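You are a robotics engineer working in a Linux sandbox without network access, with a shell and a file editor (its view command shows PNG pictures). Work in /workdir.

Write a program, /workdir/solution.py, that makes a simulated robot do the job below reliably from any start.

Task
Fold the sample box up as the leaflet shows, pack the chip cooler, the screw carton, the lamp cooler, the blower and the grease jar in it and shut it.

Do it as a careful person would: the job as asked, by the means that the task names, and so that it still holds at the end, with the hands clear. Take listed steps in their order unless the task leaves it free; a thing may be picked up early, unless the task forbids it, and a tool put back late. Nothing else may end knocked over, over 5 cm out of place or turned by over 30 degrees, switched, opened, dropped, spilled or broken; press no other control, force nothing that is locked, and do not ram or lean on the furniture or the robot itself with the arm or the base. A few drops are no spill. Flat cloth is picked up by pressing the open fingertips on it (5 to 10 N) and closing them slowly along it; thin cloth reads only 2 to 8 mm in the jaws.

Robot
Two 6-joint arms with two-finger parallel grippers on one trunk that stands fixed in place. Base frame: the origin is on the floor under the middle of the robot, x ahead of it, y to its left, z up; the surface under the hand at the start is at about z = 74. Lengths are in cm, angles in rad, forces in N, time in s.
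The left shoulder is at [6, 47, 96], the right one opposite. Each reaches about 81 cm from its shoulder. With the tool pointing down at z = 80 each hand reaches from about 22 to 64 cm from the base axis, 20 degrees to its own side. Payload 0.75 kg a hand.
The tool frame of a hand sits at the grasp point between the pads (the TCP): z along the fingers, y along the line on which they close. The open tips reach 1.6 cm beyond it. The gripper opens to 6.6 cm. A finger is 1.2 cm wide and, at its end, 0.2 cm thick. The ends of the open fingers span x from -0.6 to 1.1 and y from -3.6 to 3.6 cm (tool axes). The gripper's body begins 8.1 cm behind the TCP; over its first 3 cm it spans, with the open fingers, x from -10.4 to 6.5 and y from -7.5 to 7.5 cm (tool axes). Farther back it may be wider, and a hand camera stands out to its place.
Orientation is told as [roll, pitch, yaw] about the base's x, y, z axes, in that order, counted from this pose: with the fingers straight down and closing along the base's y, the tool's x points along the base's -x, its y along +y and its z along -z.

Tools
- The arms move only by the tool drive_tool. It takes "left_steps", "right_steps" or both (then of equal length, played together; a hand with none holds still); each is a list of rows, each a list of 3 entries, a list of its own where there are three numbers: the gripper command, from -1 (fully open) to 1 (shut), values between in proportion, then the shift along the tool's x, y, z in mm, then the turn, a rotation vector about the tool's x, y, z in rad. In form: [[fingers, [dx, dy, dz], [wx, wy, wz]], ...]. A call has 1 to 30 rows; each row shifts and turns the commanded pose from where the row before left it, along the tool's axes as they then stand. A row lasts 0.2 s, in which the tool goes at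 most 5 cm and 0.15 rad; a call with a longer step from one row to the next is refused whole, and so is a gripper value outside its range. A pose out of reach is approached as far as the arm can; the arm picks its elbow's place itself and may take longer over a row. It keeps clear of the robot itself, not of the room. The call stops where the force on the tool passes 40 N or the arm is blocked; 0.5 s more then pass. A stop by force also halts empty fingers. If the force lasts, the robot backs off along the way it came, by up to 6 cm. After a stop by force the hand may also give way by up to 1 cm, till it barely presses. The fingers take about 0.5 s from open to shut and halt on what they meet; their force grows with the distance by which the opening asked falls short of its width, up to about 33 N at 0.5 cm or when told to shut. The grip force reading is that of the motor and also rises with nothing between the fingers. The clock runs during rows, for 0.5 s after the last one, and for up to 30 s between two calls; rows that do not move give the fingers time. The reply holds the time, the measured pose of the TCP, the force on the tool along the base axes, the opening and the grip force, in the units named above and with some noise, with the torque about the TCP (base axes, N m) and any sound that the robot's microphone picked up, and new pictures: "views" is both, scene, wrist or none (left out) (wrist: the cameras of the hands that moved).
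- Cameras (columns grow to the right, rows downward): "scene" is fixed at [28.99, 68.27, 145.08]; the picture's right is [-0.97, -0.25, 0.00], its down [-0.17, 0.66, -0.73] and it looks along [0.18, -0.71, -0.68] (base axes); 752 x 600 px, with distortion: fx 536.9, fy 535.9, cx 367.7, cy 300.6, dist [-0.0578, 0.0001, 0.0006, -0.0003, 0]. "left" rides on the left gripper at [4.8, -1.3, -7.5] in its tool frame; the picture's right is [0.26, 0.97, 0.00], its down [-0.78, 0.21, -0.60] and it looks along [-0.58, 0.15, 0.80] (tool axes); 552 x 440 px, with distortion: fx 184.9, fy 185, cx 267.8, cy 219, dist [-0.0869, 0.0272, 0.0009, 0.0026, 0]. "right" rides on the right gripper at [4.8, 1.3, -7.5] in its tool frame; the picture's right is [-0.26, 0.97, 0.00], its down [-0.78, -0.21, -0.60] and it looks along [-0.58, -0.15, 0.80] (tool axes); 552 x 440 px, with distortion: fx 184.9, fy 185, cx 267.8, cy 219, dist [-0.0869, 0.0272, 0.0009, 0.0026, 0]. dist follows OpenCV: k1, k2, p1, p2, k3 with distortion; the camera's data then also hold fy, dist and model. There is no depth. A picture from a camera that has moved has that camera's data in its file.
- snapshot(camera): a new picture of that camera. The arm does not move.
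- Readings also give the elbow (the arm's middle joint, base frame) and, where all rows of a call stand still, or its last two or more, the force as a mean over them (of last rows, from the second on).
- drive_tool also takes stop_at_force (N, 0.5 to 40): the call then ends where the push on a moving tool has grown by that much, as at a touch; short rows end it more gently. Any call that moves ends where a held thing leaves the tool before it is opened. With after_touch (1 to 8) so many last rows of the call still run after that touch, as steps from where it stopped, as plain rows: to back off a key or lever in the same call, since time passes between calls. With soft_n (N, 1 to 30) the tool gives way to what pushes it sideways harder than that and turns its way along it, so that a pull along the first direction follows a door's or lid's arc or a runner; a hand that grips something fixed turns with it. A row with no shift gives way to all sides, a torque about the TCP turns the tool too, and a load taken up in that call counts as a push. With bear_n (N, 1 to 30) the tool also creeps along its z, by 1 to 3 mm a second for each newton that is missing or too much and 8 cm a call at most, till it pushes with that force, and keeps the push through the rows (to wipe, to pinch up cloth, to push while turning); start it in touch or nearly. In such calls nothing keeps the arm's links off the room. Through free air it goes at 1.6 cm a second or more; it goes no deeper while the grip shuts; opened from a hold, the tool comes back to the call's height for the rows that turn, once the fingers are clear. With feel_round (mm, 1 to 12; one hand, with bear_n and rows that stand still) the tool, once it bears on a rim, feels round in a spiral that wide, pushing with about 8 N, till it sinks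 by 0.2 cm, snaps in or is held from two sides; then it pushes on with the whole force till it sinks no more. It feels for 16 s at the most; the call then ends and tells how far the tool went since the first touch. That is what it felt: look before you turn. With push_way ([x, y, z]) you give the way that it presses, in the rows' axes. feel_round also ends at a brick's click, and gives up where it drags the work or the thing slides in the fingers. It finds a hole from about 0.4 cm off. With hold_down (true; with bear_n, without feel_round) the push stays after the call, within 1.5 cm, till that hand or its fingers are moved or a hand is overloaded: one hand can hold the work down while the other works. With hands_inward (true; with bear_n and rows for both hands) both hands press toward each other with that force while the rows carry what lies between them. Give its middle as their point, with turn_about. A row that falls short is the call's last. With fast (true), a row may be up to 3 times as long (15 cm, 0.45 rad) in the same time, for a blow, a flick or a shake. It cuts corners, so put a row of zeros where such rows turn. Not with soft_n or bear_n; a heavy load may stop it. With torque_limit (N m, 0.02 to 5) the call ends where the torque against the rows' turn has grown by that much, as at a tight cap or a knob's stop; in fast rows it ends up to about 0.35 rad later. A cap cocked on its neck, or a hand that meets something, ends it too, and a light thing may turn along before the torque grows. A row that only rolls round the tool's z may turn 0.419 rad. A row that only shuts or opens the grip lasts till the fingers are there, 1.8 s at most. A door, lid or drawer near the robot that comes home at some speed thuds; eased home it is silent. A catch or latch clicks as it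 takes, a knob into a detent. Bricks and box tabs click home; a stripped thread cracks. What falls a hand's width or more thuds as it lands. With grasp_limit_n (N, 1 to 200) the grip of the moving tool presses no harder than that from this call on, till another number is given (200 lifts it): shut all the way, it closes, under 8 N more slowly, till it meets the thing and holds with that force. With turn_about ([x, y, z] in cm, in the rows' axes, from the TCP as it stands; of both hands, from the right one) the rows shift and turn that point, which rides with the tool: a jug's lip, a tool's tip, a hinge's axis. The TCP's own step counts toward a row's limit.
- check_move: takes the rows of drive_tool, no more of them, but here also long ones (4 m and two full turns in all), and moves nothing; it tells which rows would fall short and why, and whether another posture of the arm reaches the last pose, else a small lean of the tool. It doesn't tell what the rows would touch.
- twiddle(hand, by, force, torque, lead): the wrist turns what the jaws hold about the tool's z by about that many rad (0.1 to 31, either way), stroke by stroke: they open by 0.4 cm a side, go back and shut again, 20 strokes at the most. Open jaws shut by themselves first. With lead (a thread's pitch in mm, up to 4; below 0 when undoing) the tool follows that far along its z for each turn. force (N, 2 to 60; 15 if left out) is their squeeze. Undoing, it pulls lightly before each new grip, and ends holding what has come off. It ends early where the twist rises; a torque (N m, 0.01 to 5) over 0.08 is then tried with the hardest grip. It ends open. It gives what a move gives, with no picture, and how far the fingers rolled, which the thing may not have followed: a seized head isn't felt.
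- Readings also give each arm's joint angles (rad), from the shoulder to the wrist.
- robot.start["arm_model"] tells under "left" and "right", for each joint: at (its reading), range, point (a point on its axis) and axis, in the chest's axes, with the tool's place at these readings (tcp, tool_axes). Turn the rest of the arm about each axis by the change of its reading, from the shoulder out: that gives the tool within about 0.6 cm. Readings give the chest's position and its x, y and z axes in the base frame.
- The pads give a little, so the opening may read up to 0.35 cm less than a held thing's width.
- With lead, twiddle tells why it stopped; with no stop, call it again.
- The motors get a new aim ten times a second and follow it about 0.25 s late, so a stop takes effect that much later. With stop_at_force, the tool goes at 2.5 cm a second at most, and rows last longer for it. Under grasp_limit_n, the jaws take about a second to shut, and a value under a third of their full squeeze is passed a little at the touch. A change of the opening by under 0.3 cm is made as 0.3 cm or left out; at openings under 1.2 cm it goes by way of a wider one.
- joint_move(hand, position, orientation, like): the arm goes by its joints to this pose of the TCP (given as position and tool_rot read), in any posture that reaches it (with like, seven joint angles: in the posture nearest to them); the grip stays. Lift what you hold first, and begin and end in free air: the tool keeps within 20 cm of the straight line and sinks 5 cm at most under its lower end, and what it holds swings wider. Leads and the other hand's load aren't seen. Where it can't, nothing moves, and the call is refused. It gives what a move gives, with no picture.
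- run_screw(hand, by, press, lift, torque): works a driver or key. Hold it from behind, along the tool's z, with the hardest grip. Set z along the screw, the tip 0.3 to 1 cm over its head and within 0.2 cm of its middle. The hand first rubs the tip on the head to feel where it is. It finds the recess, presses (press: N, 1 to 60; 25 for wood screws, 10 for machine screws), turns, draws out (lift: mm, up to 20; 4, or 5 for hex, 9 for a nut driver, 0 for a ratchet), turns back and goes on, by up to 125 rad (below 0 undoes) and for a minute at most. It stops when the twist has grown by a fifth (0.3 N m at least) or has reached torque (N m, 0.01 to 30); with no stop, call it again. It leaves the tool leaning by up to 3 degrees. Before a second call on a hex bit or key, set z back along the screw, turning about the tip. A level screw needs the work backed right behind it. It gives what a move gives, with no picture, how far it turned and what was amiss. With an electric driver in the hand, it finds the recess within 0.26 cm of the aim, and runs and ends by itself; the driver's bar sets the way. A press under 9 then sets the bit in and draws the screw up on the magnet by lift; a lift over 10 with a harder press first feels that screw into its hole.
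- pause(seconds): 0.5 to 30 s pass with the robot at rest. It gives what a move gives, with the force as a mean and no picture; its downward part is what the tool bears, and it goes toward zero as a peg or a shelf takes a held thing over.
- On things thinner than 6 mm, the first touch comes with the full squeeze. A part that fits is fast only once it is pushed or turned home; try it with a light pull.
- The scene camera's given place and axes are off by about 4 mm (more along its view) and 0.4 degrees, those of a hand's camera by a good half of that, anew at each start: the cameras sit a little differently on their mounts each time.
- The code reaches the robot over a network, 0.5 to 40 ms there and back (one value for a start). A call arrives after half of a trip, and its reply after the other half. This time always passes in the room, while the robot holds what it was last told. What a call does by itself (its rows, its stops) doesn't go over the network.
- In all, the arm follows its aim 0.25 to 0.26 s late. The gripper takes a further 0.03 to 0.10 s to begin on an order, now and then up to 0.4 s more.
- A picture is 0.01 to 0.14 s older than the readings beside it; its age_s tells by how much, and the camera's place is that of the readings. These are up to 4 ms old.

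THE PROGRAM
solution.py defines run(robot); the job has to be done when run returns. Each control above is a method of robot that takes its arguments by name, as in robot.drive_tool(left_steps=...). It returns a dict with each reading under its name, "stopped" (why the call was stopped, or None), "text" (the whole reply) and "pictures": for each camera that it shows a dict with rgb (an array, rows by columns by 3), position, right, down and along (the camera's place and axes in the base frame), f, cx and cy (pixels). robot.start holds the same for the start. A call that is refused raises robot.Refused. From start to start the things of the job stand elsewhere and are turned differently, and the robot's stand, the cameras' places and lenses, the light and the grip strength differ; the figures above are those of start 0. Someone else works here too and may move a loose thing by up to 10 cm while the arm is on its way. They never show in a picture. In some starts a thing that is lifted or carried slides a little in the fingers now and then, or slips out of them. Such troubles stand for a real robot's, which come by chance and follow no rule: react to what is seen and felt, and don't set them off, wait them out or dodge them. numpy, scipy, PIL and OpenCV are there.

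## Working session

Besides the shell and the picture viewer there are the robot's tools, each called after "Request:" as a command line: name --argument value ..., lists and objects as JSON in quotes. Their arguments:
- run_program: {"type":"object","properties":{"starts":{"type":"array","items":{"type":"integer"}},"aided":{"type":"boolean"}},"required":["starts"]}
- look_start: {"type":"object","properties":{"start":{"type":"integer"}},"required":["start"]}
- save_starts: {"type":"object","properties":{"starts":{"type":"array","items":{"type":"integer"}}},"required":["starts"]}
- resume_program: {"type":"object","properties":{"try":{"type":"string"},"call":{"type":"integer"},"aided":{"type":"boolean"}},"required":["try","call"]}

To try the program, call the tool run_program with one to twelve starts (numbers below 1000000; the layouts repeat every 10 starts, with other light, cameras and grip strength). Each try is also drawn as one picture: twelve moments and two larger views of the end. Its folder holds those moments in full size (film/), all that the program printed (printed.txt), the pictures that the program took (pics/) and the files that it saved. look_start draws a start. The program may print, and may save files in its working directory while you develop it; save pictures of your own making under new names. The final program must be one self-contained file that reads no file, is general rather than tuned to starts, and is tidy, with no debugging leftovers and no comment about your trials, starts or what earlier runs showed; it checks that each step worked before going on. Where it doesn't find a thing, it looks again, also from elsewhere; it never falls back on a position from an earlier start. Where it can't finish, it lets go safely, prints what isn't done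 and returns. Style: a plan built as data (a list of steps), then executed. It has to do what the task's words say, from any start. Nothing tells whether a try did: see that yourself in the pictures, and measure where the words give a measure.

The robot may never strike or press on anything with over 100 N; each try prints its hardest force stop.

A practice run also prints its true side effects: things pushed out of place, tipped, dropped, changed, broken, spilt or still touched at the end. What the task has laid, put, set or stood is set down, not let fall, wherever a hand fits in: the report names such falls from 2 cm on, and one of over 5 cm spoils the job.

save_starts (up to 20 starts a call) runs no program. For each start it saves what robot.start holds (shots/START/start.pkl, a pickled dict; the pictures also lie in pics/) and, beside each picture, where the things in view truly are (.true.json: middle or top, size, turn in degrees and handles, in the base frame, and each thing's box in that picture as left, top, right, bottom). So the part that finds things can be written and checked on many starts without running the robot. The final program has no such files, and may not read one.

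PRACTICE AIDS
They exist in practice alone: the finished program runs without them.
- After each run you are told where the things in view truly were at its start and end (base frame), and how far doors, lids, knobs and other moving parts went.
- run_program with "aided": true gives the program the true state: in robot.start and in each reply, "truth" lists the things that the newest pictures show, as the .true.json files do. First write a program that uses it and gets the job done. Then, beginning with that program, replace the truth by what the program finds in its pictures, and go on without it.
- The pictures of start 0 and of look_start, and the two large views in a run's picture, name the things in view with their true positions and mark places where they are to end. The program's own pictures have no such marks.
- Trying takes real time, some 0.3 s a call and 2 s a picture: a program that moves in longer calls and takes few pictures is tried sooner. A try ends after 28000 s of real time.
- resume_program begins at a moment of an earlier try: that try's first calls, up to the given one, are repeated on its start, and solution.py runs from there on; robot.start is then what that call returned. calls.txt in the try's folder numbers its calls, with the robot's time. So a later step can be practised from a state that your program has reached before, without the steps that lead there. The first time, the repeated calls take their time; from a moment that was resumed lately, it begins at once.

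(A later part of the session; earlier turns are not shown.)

```bash
cd /workdir/dev; sed -n 900,1260p ../solution.py
```

```text
def fit_good(view, good, contour, floor):
    """The place (x, y, z, yaw) at which a thing best explains a patch, and how well it does."""
    seen = hull((contour[:, None] + 0.4 * ring(1, 4)).reshape(-1, 2))
    x, y, _ = view.on_plane([contour.mean(0)], TABLE + good.patch[:, 2].mean())[0]

    def worth(p):
        return overlap(seen, hull(view.proj(xf(good_pose([p[0], p[1], floor(p[:2]), p[2]]), good.patch))))
    if not (26 < x < 78 and abs(y) < 60) or worth([x, y, 0]) < 0.3:
        return None, 0.0
    fits = []
    for yaw in range(0, max(1, good.period), 45):
        p = np.array([x, y, yaw], float)
        for size in (0.4, 0.2, 0.1, 0.05):
            for step in np.diag([1, 1, 20.0])[:3 if good.period else 2] * size:
                p = max((p + k * step for k in (0, -1, 1, -2, 2)), key=worth)
        fits.append((worth(p), p))
    quality, (x, y, yaw) = max(fits, key=lambda f: f[0])
    return np.array([x, y, floor((x, y)), yaw]), quality * (cv2.contourArea(contour) / cv2.contourArea(hull(contour))) ** 0.3


def find_good(view, name, floor):
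    """Where a picture shows a thing and how well that fits; floor tells the height of the ground at a spot."""
    fits = [fit_good(view, GOODS[name], contour, floor) for contour in patches(view, GOODS[name].colour)]
    return max(fits + [(None, 0.0)], key=lambda f: f[1])


# ---- Clearances ----------------------------------------------------------------------------------

STAND_X, STAND_Z, LEAFLET_X = 18.3, 83.3, 66.0


def hand_boxes(side):
    """The hand behind its fingers as boxes in the tool frame: rail, camera, drive housing, wrist."""
    return np.array([[[-2.5, -7.5, -9.5], [2.0, 7.5, -7.0]],
                     [[2.0, -1.4 * side - 1, -9.0], [6.4, -1.4 * side + 1, -6.8]],
                     [[-11.5, -2.3, -12.5], [-2.0, 2.3, -8.5]],
                     [[-3.0, -3.2, -22.0], [3.0, 3.2, -9.5]]])


def hand_points(side):
    return np.array([lo + (hi - lo) * np.array(k) / 2 for lo, hi in hand_boxes(side) for k in np.ndindex(3, 3, 3)])


def body_gap(T, side, P):
    """How far points stay from the hand's body; below zero they are inside it."""
    Q = xf(inv(T), P)[:, None]
    lo, hi = hand_boxes(side).transpose(1, 0, 2)
    out = np.maximum(lo - Q, Q - hi)
    return (np.linalg.norm(np.maximum(out, 0), axis=2) + np.minimum(out.max(2), 0)).min()


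def finger_gap(T, gap, P):
    """About how far points stay from the fingers; below zero they are inside one."""
    x, y, z = xf(inv(T), P).T
    back = 1.6 - z
    return np.max([-back, back - 9, gap / 2 - np.abs(y), 0.94 * (np.abs(y) - gap / 2 - np.minimum(0.2 + 0.36 * back, 2.4)),
                   0.96 * (np.abs(x - 0.38) - np.minimum(0.53 + 0.3 * back, 2.5))], 0).min()


def panel_points(pitch=1.0):
    out = [np.c_[EDGES[:, :3]]]
    for i, P in enumerate(OUTLINES):
        G = np.stack(np.meshgrid(*[np.arange(a + pitch / 2, b, pitch) for a, b in zip(P.min(0), P.max(0))]), -1).reshape(-1, 2)
        G = G[within(P, G)]
        out.append(np.c_[np.full(len(G), i), G])
    return np.vstack(out)


SKIN = panel_points()


def skin(F, without=()):
    """Points all over the box for panel frames F, leaving out the named panels."""
    S = SKIN[~np.isin(SKIN[:, 0], [IX.get(n, -1) for n in without])]
    M = F[S[:, 0].astype(int)]
    return M[:, :3, 0] * S[:, 1:2] + M[:, :3, 1] * S[:, 2:3] + M[:, :3, 3]


def short_of(value, wanted, unit=1.0):
    return max(0.0, (wanted - value) / unit) ** 2


def strain(arm, T, things=None):
    """How awkward a pose is for an arm: about 1 for each limit that it comes near."""
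    q, over = arm.joints(T, None)
    P = xf(T, hand_points(arm.side))
    cost = short_of(-over, 9, 3) + short_of(q[4], 0.4, 0.15) + short_of(1.9, q[4], 0.15) + short_of(1.1, q[1], 0.07)
    cost += short_of(2.7, abs(q[5]), 0.2) + short_of(1.6, abs(q[3]), 0.6) + short_of(room_gap(P), 2.5, 1)
    if things is not None:
        cost += short_of(body_gap(T, arm.side, things), 2, 1)
    return cost


def effort(arm, poses, things=None):
    """The mean strain along a path, and much more where a wrist joint would have to pass its end."""
    turns = np.diff([arm.joints(T, None)[0] for T in poses], axis=0)
    return np.mean([strain(arm, T, things) for T in poses]) + 20 * np.any(np.abs(turns) > 3.0)


def room_gap(P):
    """How far points stay from the table, the robot's stand and the leaflet."""
    x, y, z = P.T
    leaflet = np.maximum(np.abs(y) - 23, 0.9 * (LEAFLET_X + 0.4 * (z - TABLE) - x))
    return np.min([z - TABLE, np.maximum(x - STAND_X, z - STAND_Z), leaflet])


def arm_line(arm, q):
    """Points along the forearm and the hand."""
    E, W, T, _ = arm.chain.links(q + arm.offsets)
    return np.vstack([np.linspace(E, W, 8), np.linspace(W, xf(T, [0, 0, -9]), 4)[1:]])


def crowding(arm, T, other, poses):
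    """About 1 where an arm at this pose comes too near the other arm at any of its poses."""
    swept = np.vstack([np.vstack([xf(P, hand_points(other.side)), arm_line(other, other.joints(P, None)[0])]) for P in poses])
    return short_of(body_gap(T, arm.side, swept), 5, 1.5) + short_of(cdist(arm_line(arm, arm.joints(T, None)[0]), swept).min(), 10, 2)


def clearance(arm, q, gap, things, other):
    """The least distance of an arm from the room, the given points and the other arm."""
    T, line = arm.true(q), arm_line(arm, q)
    P = xf(T, np.vstack([hand_points(arm.side), [[0.38, y * gap / 2, 1.6] for y in (-1, 1)]]))
    Q = np.vstack([xf(other.aim, hand_points(other.side)), other.aim[:3, 3]])
    far = arm_line(other, other.q_aim)
    return min(room_gap(P), body_gap(T, arm.side, things), finger_gap(T, gap, things), cdist(line[:8], things).min() - 4,
               body_gap(T, arm.side, Q) - 2, body_gap(T, arm.side, far) - 5, cdist(line, far).min() - 10)


def crease(F, name, at):
    """Frame on a crease: x runs out along the flat flap, z is the normal of the panel it hangs on."""
    parent, p, d, _ = PANELS[name]
    return F[IX[parent]] @ pose(rz(math.atan2(d[1], d[0])), (p[0], at, 0) if d[0] else (at, p[1], 0))


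def astride(H, u, w, lean, gap, flip, finger=-1, slant=0):
    """Tool pose with the jaws across a crease, leaning inward, the inner (-1) or outer (1) fingertip at (u, w)."""
    R = ry(-rad(lean)) @ rotv([rad(slant), 0, 0]) @ frame([0, 0, -1], [flip, 0, 0])
    w += 0.55 * abs(math.sin(rad(slant)))
    w += 0.2 * max(0.0, -finger * math.sin(rad(lean)))
    return H @ tip_pose(R, [u, 0, w], TIP + [0, finger * flip * gap / 2, 0])


# ---- The work ------------------------------------------------------------------------------------

class Bench:
    """The robot at its table: getting about, calibrating and keeping track of the box."""

    def __init__(s, robot):
        s.rig = Rig(robot)
        s.left, s.right = s.rig.left, s.rig.right
        s.gains = {camera: balance(picture['rgb']) for camera, picture in robot.start['pictures'].items()}
        s.box, s.scene, s.goods, s.setbacks = None, None, {}, 0

    def other(s, arm):
        return s.right if arm is s.left else s.left

    def things(s, without=()):
        """Points on the box and the loose things, without the named panels and things."""
        box = [skin(s.box.frames(), without)] if s.box else []
        return np.vstack([[[0, 0, 0]]] + box + [good_points(n, place) for n, place in s.goods.items() if n not in without])

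    def go(s, arm, goal, width=None, margin=1.5, **options):
        """Takes a hand to a pose through free air, by way of higher poses where the direct way isn't clear."""
        if arm.unsure:
            s.rig.command(arm, arm.cmd)
        things, start, best = s.things(), arm.aim, (-np.inf, None)
        gaps = {arm.width, arm.width if width is None else width}
        inward = unit(arm.chain.S - start[:3, 3]) * [1, 1, 0]
        for h, back in ((0, 0), (5, 0), (10, 0), (16, 0), (10, 10), (20, 12)):
            via = [pose(T[:3, :3], raised(T, h)[:3, 3] + back * inward) for T in (start, goal)] if h else []
            q = [arm.q_aim] + [arm.joints(T, None)[0] for T in via + [goal]]
            path = []
            for a, b in zip(q, q[1:]):
                n = 1 + int(span(arm.true(a), arm.true(b), 3.0) + 2 * np.abs(b - a).max())
                path += list(np.linspace(a, b, n + 1)[1:])
            room = [min(clearance(arm, c, g, things, s.other(arm)) for g in gaps) for c in path]
            worth = min(room) - min(margin, room[-1] - 0.1, clearance(arm, q[0], arm.width, things, s.other(arm)) - 0.1)
            if worth > best[0]:
                best = worth, path
            if worth >= 0:
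                break
        return s.rig.move({arm: [arm.true(c) for c in best[1]]}, **{'speed': 4.0, 'free': True, 'width': width, **options})

    def park(s, arm, **options):
        return s.go(arm, tip_pose(frame(lean(0, 0), [0, 1, 0]), [33, 44 * arm.side, 96]), **options)

    def view(s, camera):
        """A picture from a hand's camera or the scene's, placed as calibrated."""
        arm = s.rig.arms.get(camera)
        view = View(s.rig.robot.snapshot(camera=camera)['pictures'][camera], s.gains[camera], arm)
        if arm:
            view.T = arm.now @ view.seat @ arm.mount
        elif s.scene is not None:
            view.T = s.scene
        return view

    def survey_poses(s, arm, count):
        """Easy poses over the blank that differ as much as may be in their joint angles."""
        rng, options = np.random.default_rng(1), []
        for p in rng.uniform([-12, 5 * arm.side - 13, 6, -180, 0, -180], [12, 5 * arm.side + 13 + 8 * (arm.side > 0), 12, 180, 40, 180], (700, 6)):
            T = tip_pose(frame(lean(p[3], p[4]), lean(p[5], 90)), xf(s.box.pose, p[:3]))
            ahead = units(xf(inv(T), xf(s.box.pose, FLAT)) - [4.8, 0, -7.5])
            if strain(arm, T) < 0.4 and np.sum((ahead[:, 2] > 0.6) & (ahead[:, 0] > -0.55)) > 80:
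                options.append((T, arm.joints(T, None)[0] * [3, 3, 3, 1.5, 2, 1]))
        chosen = [options[0]]
        while len(chosen) < count:
            chosen.append(max(options, key=lambda o: min(np.linalg.norm(o[1] - c[1]) for c in chosen)))
        return [T for T, _ in sorted(chosen, key=lambda o: o[1][5])]

    def survey(s):
        """Finds the flat blank and, by looking at it from many poses, how the arms differ from their readings."""
        for arm in (s.left, s.right):
            s.park(arm, width=OPEN)
        for attempt in range(4):
            s.scene, s.box = None, None
            scene = s.view('scene')
            s.box = Box(find_blank(scene))
            first = sight_blank(scene, s.box.pose, 0.005)
            if not first:
                continue
            sights, fingers = [(scene, *first)], []
            for arm in (s.right, s.left):
                views = []
                for T in s.survey_poses(arm, 8):
                    s.go(arm, T, margin=3, rest=1)
                    views.append(s.view(arm.hand))
                    seen = sight_blank(views[-1], s.box.pose, 0.1)
                    sights += [(views[-1], *seen)] if seen else []
                fingers.append((views[0], sight_fingers(views)))
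                s.park(arm)
            last = sight_blank(s.view('scene'), s.box.pose, 0.005)
            still = last and np.abs(xf(last[0] @ inv(first[0]), FLAT) - FLAT)[:, :2].max() < 0.4
            if still and all(sum(v.arm is a for v, *_ in sights) >= 5 for a in (s.left, s.right)):
                s.box = Box(calibrate([s.left, s.right], sights, fingers, s.box.state[:3]))
                s.scene = s.box.pose @ first[0]
                return
        raise Failed('the flat box was not found')

    def look(s, *arms, slid=1.0, earlier=()):
        """Updates the box's place and angles from the scene's camera, the given hands' and earlier views; returns how well they agree."""
        sights = [Sight(view) for view in [s.view(c) for c in ['scene'] + [a.hand for a in arms]] + list(earlier)]
        before, tries = (s.box.state.copy(), s.box.doubt.copy()), []
        for doubt, shift in [(slid, (0, 0))] + [(3.0, (x, y)) for x in (0, -6, 6) for y in (0, -6, 6)]:
            s.box.state, s.box.doubt = before[0].copy(), before[1].copy()
            s.box.state[:2] += shift
            count, share = s.box.fit(sights, doubt)
            tries.append((count, share, s.box.state, s.box.doubt))
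            if slid <= 0.5 or (share > 0.6 and count > 120):
                break
        count, share, s.box.state, s.box.doubt = max(tries, key=lambda t: t[0])
        return count

    def approach(s, arm, T, width):
        """Takes a hand to a pose by the box and looks from there; it follows the box if that is found elsewhere."""
        T = inv(s.box.pose) @ T
        for attempt in range(3):
            s.go(arm, s.box.pose @ T, width=width, rest=1)
            s.look(arm)
            if span(arm.aim, s.box.pose @ T, 2.0, 0.2) < 1:
                return

    def hover(s, arm, spot, height):
        """Holds a hand, open, where its camera has a good view of a spot."""
        azimuth = math.degrees(math.atan2(*(spot - arm.chain.S[:2])[::-1]))
        s.go(arm, tip_pose(frame(lean(azimuth, 15), lean(azimuth + 90, 90)), [*spot, height]), rest=1, width=OPEN)

    def inspect(s, panels):
        """Looks the box over with each hand in turn, when it may have moved and the named panels may stand anyhow."""
        views = []
        for arm in (s.left, s.right):
            s.hover(arm, xf(s.box.pose, [-5, 9 * arm.side, 0])[:2], TABLE + 31 if 'lid' in panels else max(TABLE + 17, s.things()[:, 2].max() + 6))
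            views.append(s.view(arm.hand))
            s.park(arm)
        before, tries = s.box.state.copy(), []
        for sprung in (1.0, 0.6, 0.35):
            s.box.state = before.copy()
            for name in panels:
                s.box.expect(name, sprung * s.box[name], 20)
            tries.append((s.look(slid=2.0, earlier=views), s.box.state))
        s.box.state = max(tries, key=lambda t: t[0])[1]
        for name in panels:
            s.box.expect(name, s.box[name], 12)
        s.look(earlier=views)

    def let_go(s):
        """Stops pushing, opens the jaws a little, draws the hands back the way they point and parks them."""
        for arm in sorted((s.left, s.right), key=lambda a: a.push.any()):
            arm.finger, low = 0, arm.now[2, 3] < TABLE + 20
            with suppress(Failed, s.rig.robot.Refused):
                s.rig.move({arm: arm.aim}, width=min(OPEN, arm.gap + 2.5 * (arm.gap > 0.05)), push={arm: [0, 0, 0]}, grasp_limit_n=200, rest=3)
                s.rig.move({arm: backed(arm.aim, 7 * low)}, speed=1.5)
                s.park(arm, width=OPEN)

    def floor(s, spot):
        x, y, _ = xf(inv(s.box.pose), [*spot, TABLE])
        return TABLE + CARD * (abs(x) < HX and abs(y) < HY)

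    def hidden(s, view, place):
        """Whether a hand stands between a camera and a place, so that it may be taken for the thing sought."""
        ray = np.linspace(view.T[:3, 3], place[:3], 100)
        return any(min(body_gap(a.now, a.side, ray), finger_gap(a.now, a.gap, ray)) < 1 for a in (s.left, s.right) if a is not view.arm)

    def sight_goods(s, view, names=GOODS):
        """Takes over the places of the things that a picture shows well, and returns their names."""
        found = []
        for name in names:
            (place, quality), period = find_good(view, name, s.floor), GOODS[name].period
            if quality > 0.7 and not s.hidden(view, place):
                before = s.goods.get(name, place)[3]
                place[3] = before + (period and (place[3] - before + period / 2) % period - period / 2)
                s.goods[name] = place
                found.append(name)
        return found

    def search(s, name):
        """Looks for a thing whose place isn't known, from where the hand is and then from elsewhere; returns whether it is found."""
        arm, box = s.right, s.box.state[:2]
        for spot in [None, None, (44, -24), box - [4, 6], (52, -28), (38, -30), box + [2, -3], (46, -14), (34, -14), (48, -40)]:
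            if name in s.goods:
                break
            if spot is not None:
                s.hover(arm, spot, TABLE + 15)
            elif arm.width < OPEN:
                s.rig.move({arm: arm.aim}, width=OPEN, rest=2)
            for camera in ('right', 'scene'):
                s.sight_goods(s.view(camera), [n for n in GOODS if n not in s.goods])
        return name in s.goods

    def find_goods(s):
        s.sight_goods(s.view('scene'))
        for name in GOODS:
            s.search(name)
        s.park(s.right)


FLIPS = (1, -1)
FLOOR = CARD / 2


def gap_for(width, angle, u, lean):
    """The opening at which jaws astride a crease hold its flap at this angle."""
    a, p = rad(angle), rad(lean)
    along, normal, closing = np.array([[math.cos(a), math.sin(a)], [math.sin(a), -math.cos(a)], [math.cos(p), math.sin(p)]])
    tip = np.array([u, FLOOR + 0.2 * max(0.0, closing[1])])
    if angle < 90 + lean:
        return (width * along + CARD / 2 * normal - tip) @ closing
    return (CARD / 2 - tip @ normal) / (closing @ normal)


def rest_after(bend):
    return 0.6 * (bend - 15)


class Holder(Bench):
    """Holding the box down, and taking and moving it by a wall."""

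    def slants(s, arm, at, tilts, turns=(-50, -25, 0, 25, 50), step=45):
        """Ways of pointing a hand at a place, from about the side of its shoulder."""
        azimuth = math.degrees(math.atan2(*(at - arm.chain.S)[1::-1]))
        return [frame(lean(azimuth + turn, tilt), lean(azimuth + turn + roll, 90)) for tilt in tilts for turn in turns for roll in range(0, 360, step)]
```

```bash
cd /workdir/dev; sed -n 1261,1700p ../solution.py
```

```text
    def press_pose(s, arm, options, work, things):
        """Which of these poses keeps shut fingers best clear of the things and of the other hand's poses, and its cost."""
        other = s.other(arm)
        swept = np.vstack([np.vstack([xf(T, hand_points(other.side)), arm_line(other, other.joints(T, None)[0])]) for T in work])

        def cost(T):
            return strain(arm, T, things) + short_of(body_gap(T, arm.side, swept), 6, 1.5) + short_of(finger_gap(T, 0, things), 1.2, 0.7) + \
                short_of(cdist(arm_line(arm, arm.joints(T, None)[0]), swept).min(), 10, 2) + 3 * (1 + T[2, 2])
        T = min(options, key=cost)
        return T

    def press(s, arm, T, force=20):
        """Presses the card on the table with shut fingertips, at a pose that rides with the box."""
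        T = inv(s.box.pose) @ T
        s.approach(arm, raised(s.box.pose @ T, 8), 0)
        T = s.box.pose @ T
        T = raised(T, 0.5 * abs(T[2, 0]) + 0.2 * abs(T[2, 1]))
        s.rig.move({arm: raised(T, 1.0)}, free=True)
        s.rig.move({arm: T}, speed=0.4)
        s.rig.move({arm: [T] * 3}, push={arm: [0, 0, -force]})

    def hold(s, arm, y, work):
        """Holds the box down by its floor, clear of the other hand's poses."""
        options = [tip_pose(R, p) for p in xf(s.box.pose, [[x, y, FLOOR] for x in (-2, 1)]) for R in s.slants(arm, p, (10, 22, 34))]
        s.press(arm, s.press_pose(arm, options, work, s.things(['base'])))

    def unhold(s, arm):
        if arm.push.any():
            s.rig.move({arm: [arm.aim] * 2}, push={arm: [0, 0, 0]})
            s.rig.move({arm: raised(arm.aim, 8)})

    def wall_grip(s, name, at, flip, slant, depth):
        """Tool pose with the jaws on either face of a wall that stands at an angle, slanting along it."""
        lean = np.clip(s.box[name] - 60, -25, 0)
        R = ry(-rad(lean)) @ rotv([rad(slant), 0, 0]) @ frame([0, 0, -1], [flip, 0, 0])
        return crease(s.box.frames(), name, at) @ tip_pose(R, ry(-rad(lean)) @ [0, 0, depth + 0.01 * abs(slant)])

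    def handles(s, *names):
        return [(n, at, flip, slant) for n in names if s.box[n] > 24 for at in (-4.5, -2, 0, 2, 4.5) for flip in FLIPS for slant in (-24, -12, 0, 12, 24)]

    def take_wall(s, arm, names, cost=lambda handle, T: 0.0, depth=1.9):
        """Pinches one of the named walls, in the way that costs least."""
        other, things = s.other(arm), s.things(names)
        if not s.handles(*names):
            raise Failed('a side that should stand lies flat')

        def total(handle):
            T = s.wall_grip(*handle, depth)
            return strain(arm, T, things) + crowding(arm, T, other, [other.aim]) + 0.02 * handle[1] ** 2 + (handle[3] / 30) ** 2 + cost(handle, T)
        best = min(s.handles(*names), key=total)
        s.approach(arm, backed(s.wall_grip(*best, depth), 7), OPEN)
        T = s.wall_grip(*best, depth)
        s.rig.move({arm: T}, speed=1.5)
        s.rig.move({arm: [T] * 6}, width=np.linspace(5.5, 0, 6), grasp_limit_n=200, rest=1)
        if s.box[best[0]] < rest_after(65):
            s.box.expect(best[0], rest_after(65), 8)
        return best, T

    def leave_wall(s, arm):
        s.rig.move({arm: arm.aim}, width=5, grasp_limit_n=200, push={arm: [0, 0, 0]}, rest=1)
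        s.rig.move({arm: backed(arm.aim, 7)}, width=OPEN, rest=1)

    def moved_with_box(s, T, place):
        return box_pose(*place) @ inv(s.box.pose) @ T

    def drag(s, arm, place):
        """Draws the box, which this hand has pinched, over the table to a place."""
        goal = s.moved_with_box(arm.aim, place)
        s.rig.move({arm: [raised(arm.aim, 0.4), raised(goal, 0.4), goal]}, speed=2.0, rest=1)
        s.box.state[:3] = place
        s.box.state[:2] += arm.now[:2, 3] - goal[:2, 3]

    def tipped(s, T, angle):
        """Where a pose that rides with the box lies when the box is tipped about its far edge."""
        hinge = crease(s.box.frames(), 'far', 0)
        return hinge @ pose(ry(rad(angle)), [0, 0, 0]) @ inv(hinge) @ T

    def bent(s, name, T, angle):
        """Where a pose that rides with a side lies when that is bent further."""
        hinge = crease(s.box.frames(), name, 0)
        return hinge @ pose(ry(-rad(angle)), [0, 0, 0]) @ inv(hinge) @ T

    def carry(s, place, slack=(1.5, 1.5, 4)):
        """Takes the box by a standing side and draws it to a place."""
        arm = s.left
        for attempt in range(3 if s.handles('near', 'far') else 0):
            if (np.abs(s.box.state[:3] - place) < slack).all():
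                return True
            s.take_wall(arm, ['near', 'far'], lambda handle, T: 2 * effort(arm, [T, s.moved_with_box(T, place)]))
            s.drag(arm, place)
            s.leave_wall(arm)
            s.look(arm, slid=2.0)
        return (np.abs(s.box.state[:3] - place) < [3, 3, 6]).all()

    def move_box(s, place):
        if not s.carry(place):
            raise Failed('the box could not be moved to where the hands reach it')


def under_blank(tip, near, hold, lean):
    """The station at which the near edge of a blank, tipped about its far crease, lies this far up the outer finger's pad."""
    edge = ry(-rad(tip)) @ ([2 * HX, 0, 0] + ry(-rad(near)) @ [WALL, 0, -FLOOR])
    return *(edge - ry(-rad(lean)) @ [0, 0, hold])[::2] - [2 * HX, 0], lean, OPEN


def pinch_side(tip, lean):
    """The station at which the jaws pinch the near side of a tipped blank."""
    return *(ry(-rad(tip)) @ [2 * HX, 0, 0] + ry(-rad(lean)) @ [0, 0, 2.7])[::2] - [2 * HX, 0], lean, 0


class Folder(Holder):
    """Gets the two sides off the table and folds them up."""

    def pin_far(s, tip, work):
        """The right hand pins the far side by its crease, clear of the blank as it will be tipped."""
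        arm, flat = s.right, ['far', 'far_front', 'far_back']
        things = np.vstack([s.things(NAMES), xf(s.tipped(np.eye(4), tip), skin(s.box.frames(), flat))])
        spot = xf(s.box.pose, [HX + 1.4, -7.0, FLOOR])
        s.press(arm, s.press_pose(arm, [tip_pose(R, spot) for R in s.slants(arm, spot, (20, 30, 37, 44), (-15, 0, 15, 30, 45, 60), 30)], work, things))

    def edge_path(s, at, flip):
        """Poses in which the outer finger comes down by the near edge, takes it up, gets under it, and the jaws pinch the side."""
        near = s.box['near'] * (s.box['near'] > 6)
        least = WALL * math.sin(rad(near))
        stations = [under_blank(tip, near, max(least, hold), lean) for tip, hold, lean in
                    ((0, 0, -8), (5, 0.1, -17), (11, 0.3, -20), (14, 1.3, -22), (23, 2.6, -42))]
        stations = [(WALL + 0.8, -FLOOR, -8, OPEN)] + stations + [pinch_side(24, -42), pinch_side(12, -28), pinch_side(0, -15)]
        return [astride(crease(s.box.frames(), 'near', at), *station, flip, 1) for station in stations]

    def reach_edge(s, start, edge, inward):
        """Slides the left fingertip over the table to the blank's edge, and returns whether it got there.

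        Where it drops off the table and is caught by that instead, it comes down again nearer to the blank.
        """
        arm, across = s.left, s.box.pose[:3, 0]
        for nearer in (0, 0.35, 0.6):
            T = moved(start, nearer * across)
            s.rig.move({arm: raised(T, 1.0)}, free=True)
            s.rig.move({arm: T}, speed=0.4, push={arm: [0, 0, -9]})
            s.rig.move({arm: edge}, speed=0.3, push={arm: 8.5 * inward + [0, 0, -7]})
            miss = (arm.aim - arm.now)[:3, 3]
            if miss @ across < 0.35 or miss[2] < 0.35:
                return True
            s.rig.move({arm: [start, raised(start, 1.0)]}, speed=0.6, push={arm: [0, 0, 0]})
        return False

    def take_blank(s, places):
        """Pins the flat blank and tips it up by its near edge, which takes little force, till the left hand can pinch the side."""
        arm, pinned = s.left, None

        def later(T):
            return [s.moved_with_box(P, place) for P, place in zip((s.tipped(s.bent('near', T, -50), 58), s.bent('near', T, 69)), places)]

        def cost(stance):
            path = s.edge_path(*stance)
            return 4 * effort(arm, path[:2] + path[3::2] + later(path[-1]), s.things(NAMES)) + (stance[0] / 8) ** 2
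        for attempt in range(8):
            if s.box['near'] > 30:
                s.unhold(s.right)
                s.park(s.right)
                s.take_wall(arm, ['near'], lambda handle, T: 4 * effort(arm, later(T)), depth=2.7)
                return
            stance = min(((at, flip) for at in ((-3, 0, 3, 6), (-1.5, 1.5, 4.5))[(attempt + s.setbacks) % 2] for flip in FLIPS), key=cost)
            s.go(arm, raised(s.edge_path(*stance)[0], 7), width=OPEN, rest=1)
            if pinned is None or np.linalg.norm(s.box.state[:2] - pinned) > 0.6:
                s.unhold(s.right)
                s.pin_far(26, s.edge_path(*stance)[::2])
                pinned = s.box.state[:2].copy()
            s.look(arm, slid=0.5)
            path, arm.finger = s.edge_path(*stance), stance[1]
            inward, down = s.box.pose[:3, 0] * (1 if s.box['near'] < 6 else 0.2), np.array([0, 0, -1.0])
            if not s.reach_edge(*path[:2], inward):
                continue
            s.rig.move({arm: [path[1]] * 2}, push={arm: 8.5 * inward})
            s.rig.move({arm: path[2:4]}, speed=0.6)
            s.rig.move({arm: path[4], s.right: s.right.aim}, speed=0.3, push={arm: 9 * inward, s.right: 24 * down - 5 * inward}, rest=1)
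            s.rig.move({arm: path[5], s.right: s.right.aim}, speed=0.8, push={arm: [0, 0, 0], s.right: 20 * down})
            s.rig.move({arm: [blend(*path[5:7], t) for t in (0, 0, 0.3, 0.6, 1, 1)]}, width=np.linspace(5.5, 0, 6), grasp_limit_n=200, rest=2)
            arm.finger = 0
            if 0.08 < arm.gap < 0.45:
                s.unhold(s.right)
                s.rig.move({arm: path[7:]}, speed=1.5, rest=1)
                s.box.expect('near', 73, 5)
                s.box.expect('far', 10, 8)
                s.look(s.right)
                return
            s.rig.move({arm: backed(arm.aim, 4)}, width=OPEN)
            s.go(arm, raised(path[0], 9), rest=1)
            s.box.expect('near', 15, 20)
            s.look(arm)
        raise Failed('the flat box could not be lifted off the table')

    def crease_far(s, place, then):
        """Tips the blank by its pinched near side while the far one is pinned, so that the far side stays off the table."""
        arm = s.left
        if s.box['far'] > 20:
            return
        s.take_blank((place, then))
        s.drag(arm, place)

        def tip(T, *stations):
            return [s.tipped(s.bent('near', T, -bend), angle) for angle, bend in stations]
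        for attempt in range(3):
            T, most = arm.aim, 58 + 4 * attempt
            s.pin_far(most, [T] + tip(T, (30, 35), (most, 50)))
            s.rig.move({arm: tip(T, *[(a, min(50, 1.1 * a)) for a in np.linspace(0, most, 7)[1:]])}, speed=1.6, push={arm: [0, 0, -1.5]}, rest=2)
            s.rig.dwell(6)
            s.rig.move({arm: tip(T, (45, 48), (33, 36))}, speed=2, push={arm: [0, 0, 0]})
            s.unhold(s.right)
            s.rig.move({arm: tip(T, (22, 24), (11, 12), (0, 0))}, speed=2, rest=1)
            s.box.expect('far', 32, 12)
            s.look(s.right)
            if s.box['far'] > 17:
                s.park(s.right)
                return
        raise Failed('the far side could not be creased')

    def turn_side(s, name, place, then=None):
        """Pinches a raised side and bends it far over, so that it springs back to nearly upright."""
        arm = s.left

        def swing(T, last):
            R = crease(s.box.frames(), name, 0)[:3, :3].T @ T[:3, 2]
            return [s.bent(name, T, a) for a in np.linspace(0, last - 90 - math.degrees(math.atan2(R[0], -R[2])), 7)]
        for attempt in range(3):
            if arm.width and s.box[name] > 79:
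                return
            if arm.width:
                s.carry(place, [2.5, 3, 6])
                s.take_wall(arm, [name], lambda handle, T: 3 * effort(arm, swing(T, 144)[::3]), depth=2.7)
            else:
                s.drag(arm, place)
                s.look(slid=1.0)
            path = swing(arm.aim, 144 + 2 * attempt)
            s.rig.move({arm: path}, speed=1.5)
            s.rig.dwell(14)
            s.rig.move({arm: path[-2:0:-1]}, speed=2)
            if then:
                s.drag(arm, then)
            s.leave_wall(arm)
            s.box.expect(name, 82, 8)
            s.look(arm)
        raise Failed(f'the {name} side does not stay up')

    def far_stroke(s, at, flip):
        """Poses and openings in which the inner fingertip pins the floor while the outer pad takes the far side up and over."""
        gap = gap_for(WALL, max(0.0, s.box['far']), -0.7, -3)
        stations = [(-0.9, -3, OPEN), (-0.7, -3, gap)] + [(-0.5, -3, share * gap) for share in (0.85, 0.6, 0.3)] + [(-0.35, 0, 0.5), (-0.35, 30, 0.5)]
        return [astride(crease(s.box.frames(), 'far', at), u, 0.1, p, g, flip) for u, p, g in stations], [g for u, p, g in stations]

    def lift_far(s, rest, place):
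        """Raises the creased far side until it stands high enough to be pinched."""
        arm = s.left
        for attempt in range(5):
            if s.box['far'] > rest:
                return
            s.carry(place, [4, 4, 8])
            things = s.things(['far', 'far_front', 'far_back'])

            def cost(stance):
                poses = s.far_stroke(*stance)[0][::3]
                return 2 * effort(arm, poses, things) + 0.01 * stance[0] ** 2 + 0.03 * abs(arm.joints(poses[0], None)[0][5] - arm.q[5])
            stance = min(((at, flip) for at in np.linspace(-6, 6, 7) for flip in FLIPS), key=cost)
            s.approach(arm, raised(s.far_stroke(*stance)[0][0], 8), OPEN)
            (path, gaps), arm.finger = s.far_stroke(*stance), -stance[1]
            s.rig.move({arm: raised(path[0], 1.0)}, free=True)
            s.rig.move({arm: path[0]}, speed=0.4)
            s.rig.move({arm: path[:1] * 2}, push={arm: [0, 0, -18]})
            s.rig.move({arm: path[1]}, width=gaps[1], speed=0.3, grasp_limit_n=200)
            s.rig.move({arm: path[2:4]}, width=gaps[2:4], speed=0.2)
            s.rig.move({arm: path[4:6]}, width=[gaps[4], 0], speed=0.3, rest=1)
            s.rig.move({arm: path[6]}, speed=1.2, push={arm: [0, 0, -5]}, rest=1)
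            s.rig.move({arm: raised(path[5], 0.5)}, speed=1.0, push={arm: [0, 0, 0]})
            s.rig.move({arm: raised(path[3], 1.0)}, width=4, speed=0.6)
            arm.finger = 0
            s.rig.move({arm: raised(path[1], 8)}, width=OPEN, rest=1)
            s.box.expect('far', 50, 18)
            s.look(arm, slid=1.5)
        raise Failed('the far side could not be raised')


def on_inner(front, curl, d, off=0.0):
    """Where a point lies across the front crease: d along the inner wall and off its outer face."""
    rim = np.interp(curl, [0, 26, 123, 180], [0, 12, 14, 75])
    a = np.radians([front, front + rim, front + curl, front + curl - 90])
    return np.array([np.cos(a), np.sin(a)]) @ [WALL, 0.67, d, off]


def pinch_inner(front, curl):
    return *on_inner(front, curl, 2.9), front + curl - 90, 0


def squeeze_inner(front, curl, lean):
    """The station at which one fingertip bears on the inner wall and the other on the front wall."""
    u, w = on_inner(front, curl, 3.4, CARD / 2)
    a = rad(front)
    return u, w, lean, min(5.5, (CARD / 2 - u * math.sin(a) + w * math.cos(a)) / math.sin(a - rad(lean)))


class Builder(Folder):
    """The folds for which one hand holds the box down while the other works."""

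    def ear_poses(s, name, way, finger, stations):
        """Poses with a fingertip on an ear's outer face, for stations of side angle, ear angle, height and opening."""
        (flip, lean, tilt), (sx, sy), poses = way, np.sign(OUTLINES[IX[name]][0]), []
        for side, angle, height, gap in stations:
            along, inward = rz(rad(angle))[:2, :2] @ [4.2 + 0.3 * finger, -0.4]
            H = crease(s.box.frames(), PANELS[name][0], sy * (8.33 + along))
            poses.append(astride(H, *(ry(-rad(side)) @ [height, 0, inward])[::2], lean, gap, flip, finger, -sx * sy * tilt))
        return poses

    def ear_push(s, name, way):
        """The outer pad takes an ear round, low down, so that the side it hangs on doesn't give way instead."""
        return s.ear_poses(name, way, 1, [(78, angle, 1.7, 5.4) for angle in np.linspace(-32, 118, 7)])

    def ear_squeeze(s, name, way, last=168):
        """Poses and openings in which the inner finger takes an ear on round, and the jaws squeeze it toward its side."""
        side, upright = s.box[PANELS[name][0]], 87 + way[1]
        stations = [(side, angle, 2.8, gap) for angle, gap in ((25, 5), (50, 6), (75, OPEN), (100, OPEN), (120, 5.6), (145, 3.8))]
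        stations += [(side + t * (upright - side), 145 + t * (last - 145), 2.8, 3.8 + t * (0.5 + 4 * math.sin(rad(last)) - 3.8)) for t in (0.5, 1)]
        return s.ear_poses(name, way, -1, stations), [station[3] for station in stations]

    def fold_ears(s, end, rest):
        """Turns in the two ears at one end of the box."""
        arm, ways = s.right if end == 'front' else s.left, {}
        names = [name for name in ('far_' + end, 'near_' + end) if s.box[name] < rest - 7]
        if not names:
            return

        def work(name, way):
            return s.ear_push(name, way)[::3] + s.ear_squeeze(name, way)[0][::7]
        for name in names:
            def cost(way):
                poses = work(name, way)
                return 3 * effort(arm, poses, s.things([name])) + (way[1] / 4) ** 2 + 0.1 * abs(arm.joints(poses[0], None)[0][5] - arm.q[5])
            ways[name] = min(((flip, lean, tilt) for flip in FLIPS for lean in (-5, 0, 4, 8) for tilt in (30, 37, 44)), key=cost)
        s.hold(s.other(arm), 5.0 if end == 'front' else -5.0, [T for name in names for T in work(name, ways[name])])
        for name in names:
            for attempt in range(4):
                if s.box[name] < 55:
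                    path = s.ear_push(name, ways[name])
                    s.go(arm, raised(path[0], 7), width=5.4)
                    s.rig.move({arm: path}, speed=1.3, grasp_limit_n=200)
                    s.rig.move({arm: [path[-2], raised(path[-2], 6)]}, speed=2.5)
                    s.box.expect(name, 60, 30)
                path, gaps = s.ear_squeeze(name, ways[name], 168 + 3 * attempt)
                s.go(arm, raised(path[0], 6), width=gaps[0])
                s.rig.move({arm: path[:-3]}, width=gaps[:-3], speed=1.5, grasp_limit_n=200)
                s.rig.move({arm: path[-3:]}, width=gaps[-3:], speed=0.5, rest=2)
                s.rig.move({arm: path[-3:1:-1] + [raised(path[2], 7)]}, width=gaps[-3:1:-1] + [OPEN], speed=2.0, rest=1)
                s.box.expect(name, 60, 30)
                s.box.expect(PANELS[name][0], 72, 6)
                s.look(arm, slid=0.5)
                if s.box[name] > rest - 7:
                    break
            else:
                raise Failed(f'the {name} ear does not stay in')
        s.unhold(s.other(arm))

    def set_upright(s, name):
        """Pinches a side upright once more, so that it stays as steep as its crease allows."""
        s.take_wall(s.left, [name])
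        s.leave_wall(s.left)
        s.look(s.left)

    def front_path(s, at, flip, stations, finger):
        H = crease(s.box.frames(), 'front', at)
        return [astride(H, *station, flip, finger) for station in stations]

    def front_stance(s, spots, stations, finger):
        things = s.things(['front', 'rim', 'inner'])

        def cost(option):
            path = s.front_path(*option, stations, finger)
            return 3 * effort(s.right, path, things) + 0.02 * option[0] ** 2
        best = min([(at, flip) for at in spots for flip in FLIPS], key=cost)
        return best

    def scoop_front(s):
        """Tips the box by its near side so that a finger gets under the front flap, and pinches the flap."""
        arm = s.right
        scoop = [(13.5, 0.9, -45, 6), (9.3, 0.9, -45, 6), (*on_inner(20, 25, 2.9, CARD / 2), -45, 6)]
        stance = s.front_stance((-5, -3), scoop + [pinch_inner(5, 60), pinch_inner(5, 98)], 1)
        for attempt in range(4):
            s.go(arm, raised(s.front_path(*stance, scoop[:1], 1)[0], 5), width=6)
            _, T = s.take_wall(s.left, ['near'])
            s.rig.move({s.left: s.tipped(T, 13 + 2 * attempt)}, speed=1.2)
            s.rig.move({arm: s.front_path(*stance, scoop[:2], 1)}, speed=1.2, rest=1)
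            s.rig.move({arm: s.front_path(*stance, scoop[2:], 1), s.left: T}, speed=1.0)
            s.rig.move({arm: s.front_path(*stance, [pinch_inner(20, 25)] * 4, 1)}, width=np.linspace(4.5, 0, 4), grasp_limit_n=200, rest=1)
            s.leave_wall(s.left)
            if arm.gap > 0.08:
                for name, angle in (('front', 20), ('rim', 12), ('inner', 12)):
                    s.box.expect(name, angle, 8)
                return stance
            s.rig.move({arm: backed(arm.aim, 6)}, width=6)
            s.look(arm, s.left)
        raise Failed('the front flap could not be lifted off the table')

    def raise_front(s, place):
        """Creases the rim and the front wall by the pinched flap, and lets it back to where it stays."""
        if s.box['front'] > 20 and s.box['rim'] + s.box['inner'] > 35:
            return
        arm, stance = s.right, s.scoop_front()
        path = [pinch_inner(*a) for a in ((20, 25), (8, 60), (5, 80), (5, 98), (15, 70), (35, 58), (54, 50), (32, 55))]
        s.box.state[:3] = place
        s.rig.move({arm: s.front_path(*stance, path[:4], 1)}, speed=1.5)
        s.rig.dwell(6)
        s.rig.move({arm: s.front_path(*stance, path[4:5], 1)}, speed=1.5)
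        s.hold(s.left, 4.0, s.front_path(*stance, path[4:7], 1))
        stance = xf(inv(s.box.pose) @ arm.aim, TIP)[0], stance[1]
        s.rig.move({arm: s.front_path(*stance, path[5:7], 1)}, speed=1.2)
        s.rig.dwell(8)
        s.rig.move({arm: s.front_path(*stance, path[7:], 1)}, speed=1.6)
        s.rig.move({arm: arm.aim}, width=3, rest=1)
        s.rig.move({arm: backed(arm.aim, 5)}, rest=1)
        for name, angle in (('front', 30), ('rim', 5), ('inner', 40)):
            s.box.expect(name, angle, 10)
        s.look(arm, slid=0.5)

    def squeeze(s, arm, gap):
        """Shuts the jaws again and again, since they halt on card that then gives, till they are down to this opening."""
        for attempt in range(8):
            s.rig.move({arm: arm.aim}, width=0, grasp_limit_n=200, rest=2)
            if arm.gap < gap:
                return True
        return False

    def rise_stations(s):
        """The stations at which the front wall is taken up from where it stands, till the inner wall lies level over the ears."""
        front, curl = s.box['front'], s.box['rim'] + s.box['inner']
        if curl > 80:
            u, w, lean, gap = squeeze_inner(front, curl, -50)
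            wide = (u - 0.5, w + 0.6, lean, min(OPEN, gap + 1.6))
            return [wide] + [squeeze_inner(*a) for a in ((front, curl, -50), (max(front, 72), curl, -46), (88, curl, -40), (90, max(curl, 92), -34))]
        pushes = (front, 45, 1.3, 1.2, 0), (front, 45, 1.3, 0.2, 0), (50, 48, 1.2, 0.2, 0), (70, 50, 1.4, 0.2, 3), (84, 54, 2.4, 0.2, 4.4)
        return [(*on_inner(*a[:4]), -50, a[4]) for a in pushes] + [squeeze_inner(*a) for a in ((88, 60, -52), (89, 78, -46), (90, 92, -38))]

    def roll_front(s):
        """Rolls the inner wall over the ears as the front wall rises, and squeezes it till its tabs lie over their slots."""
```

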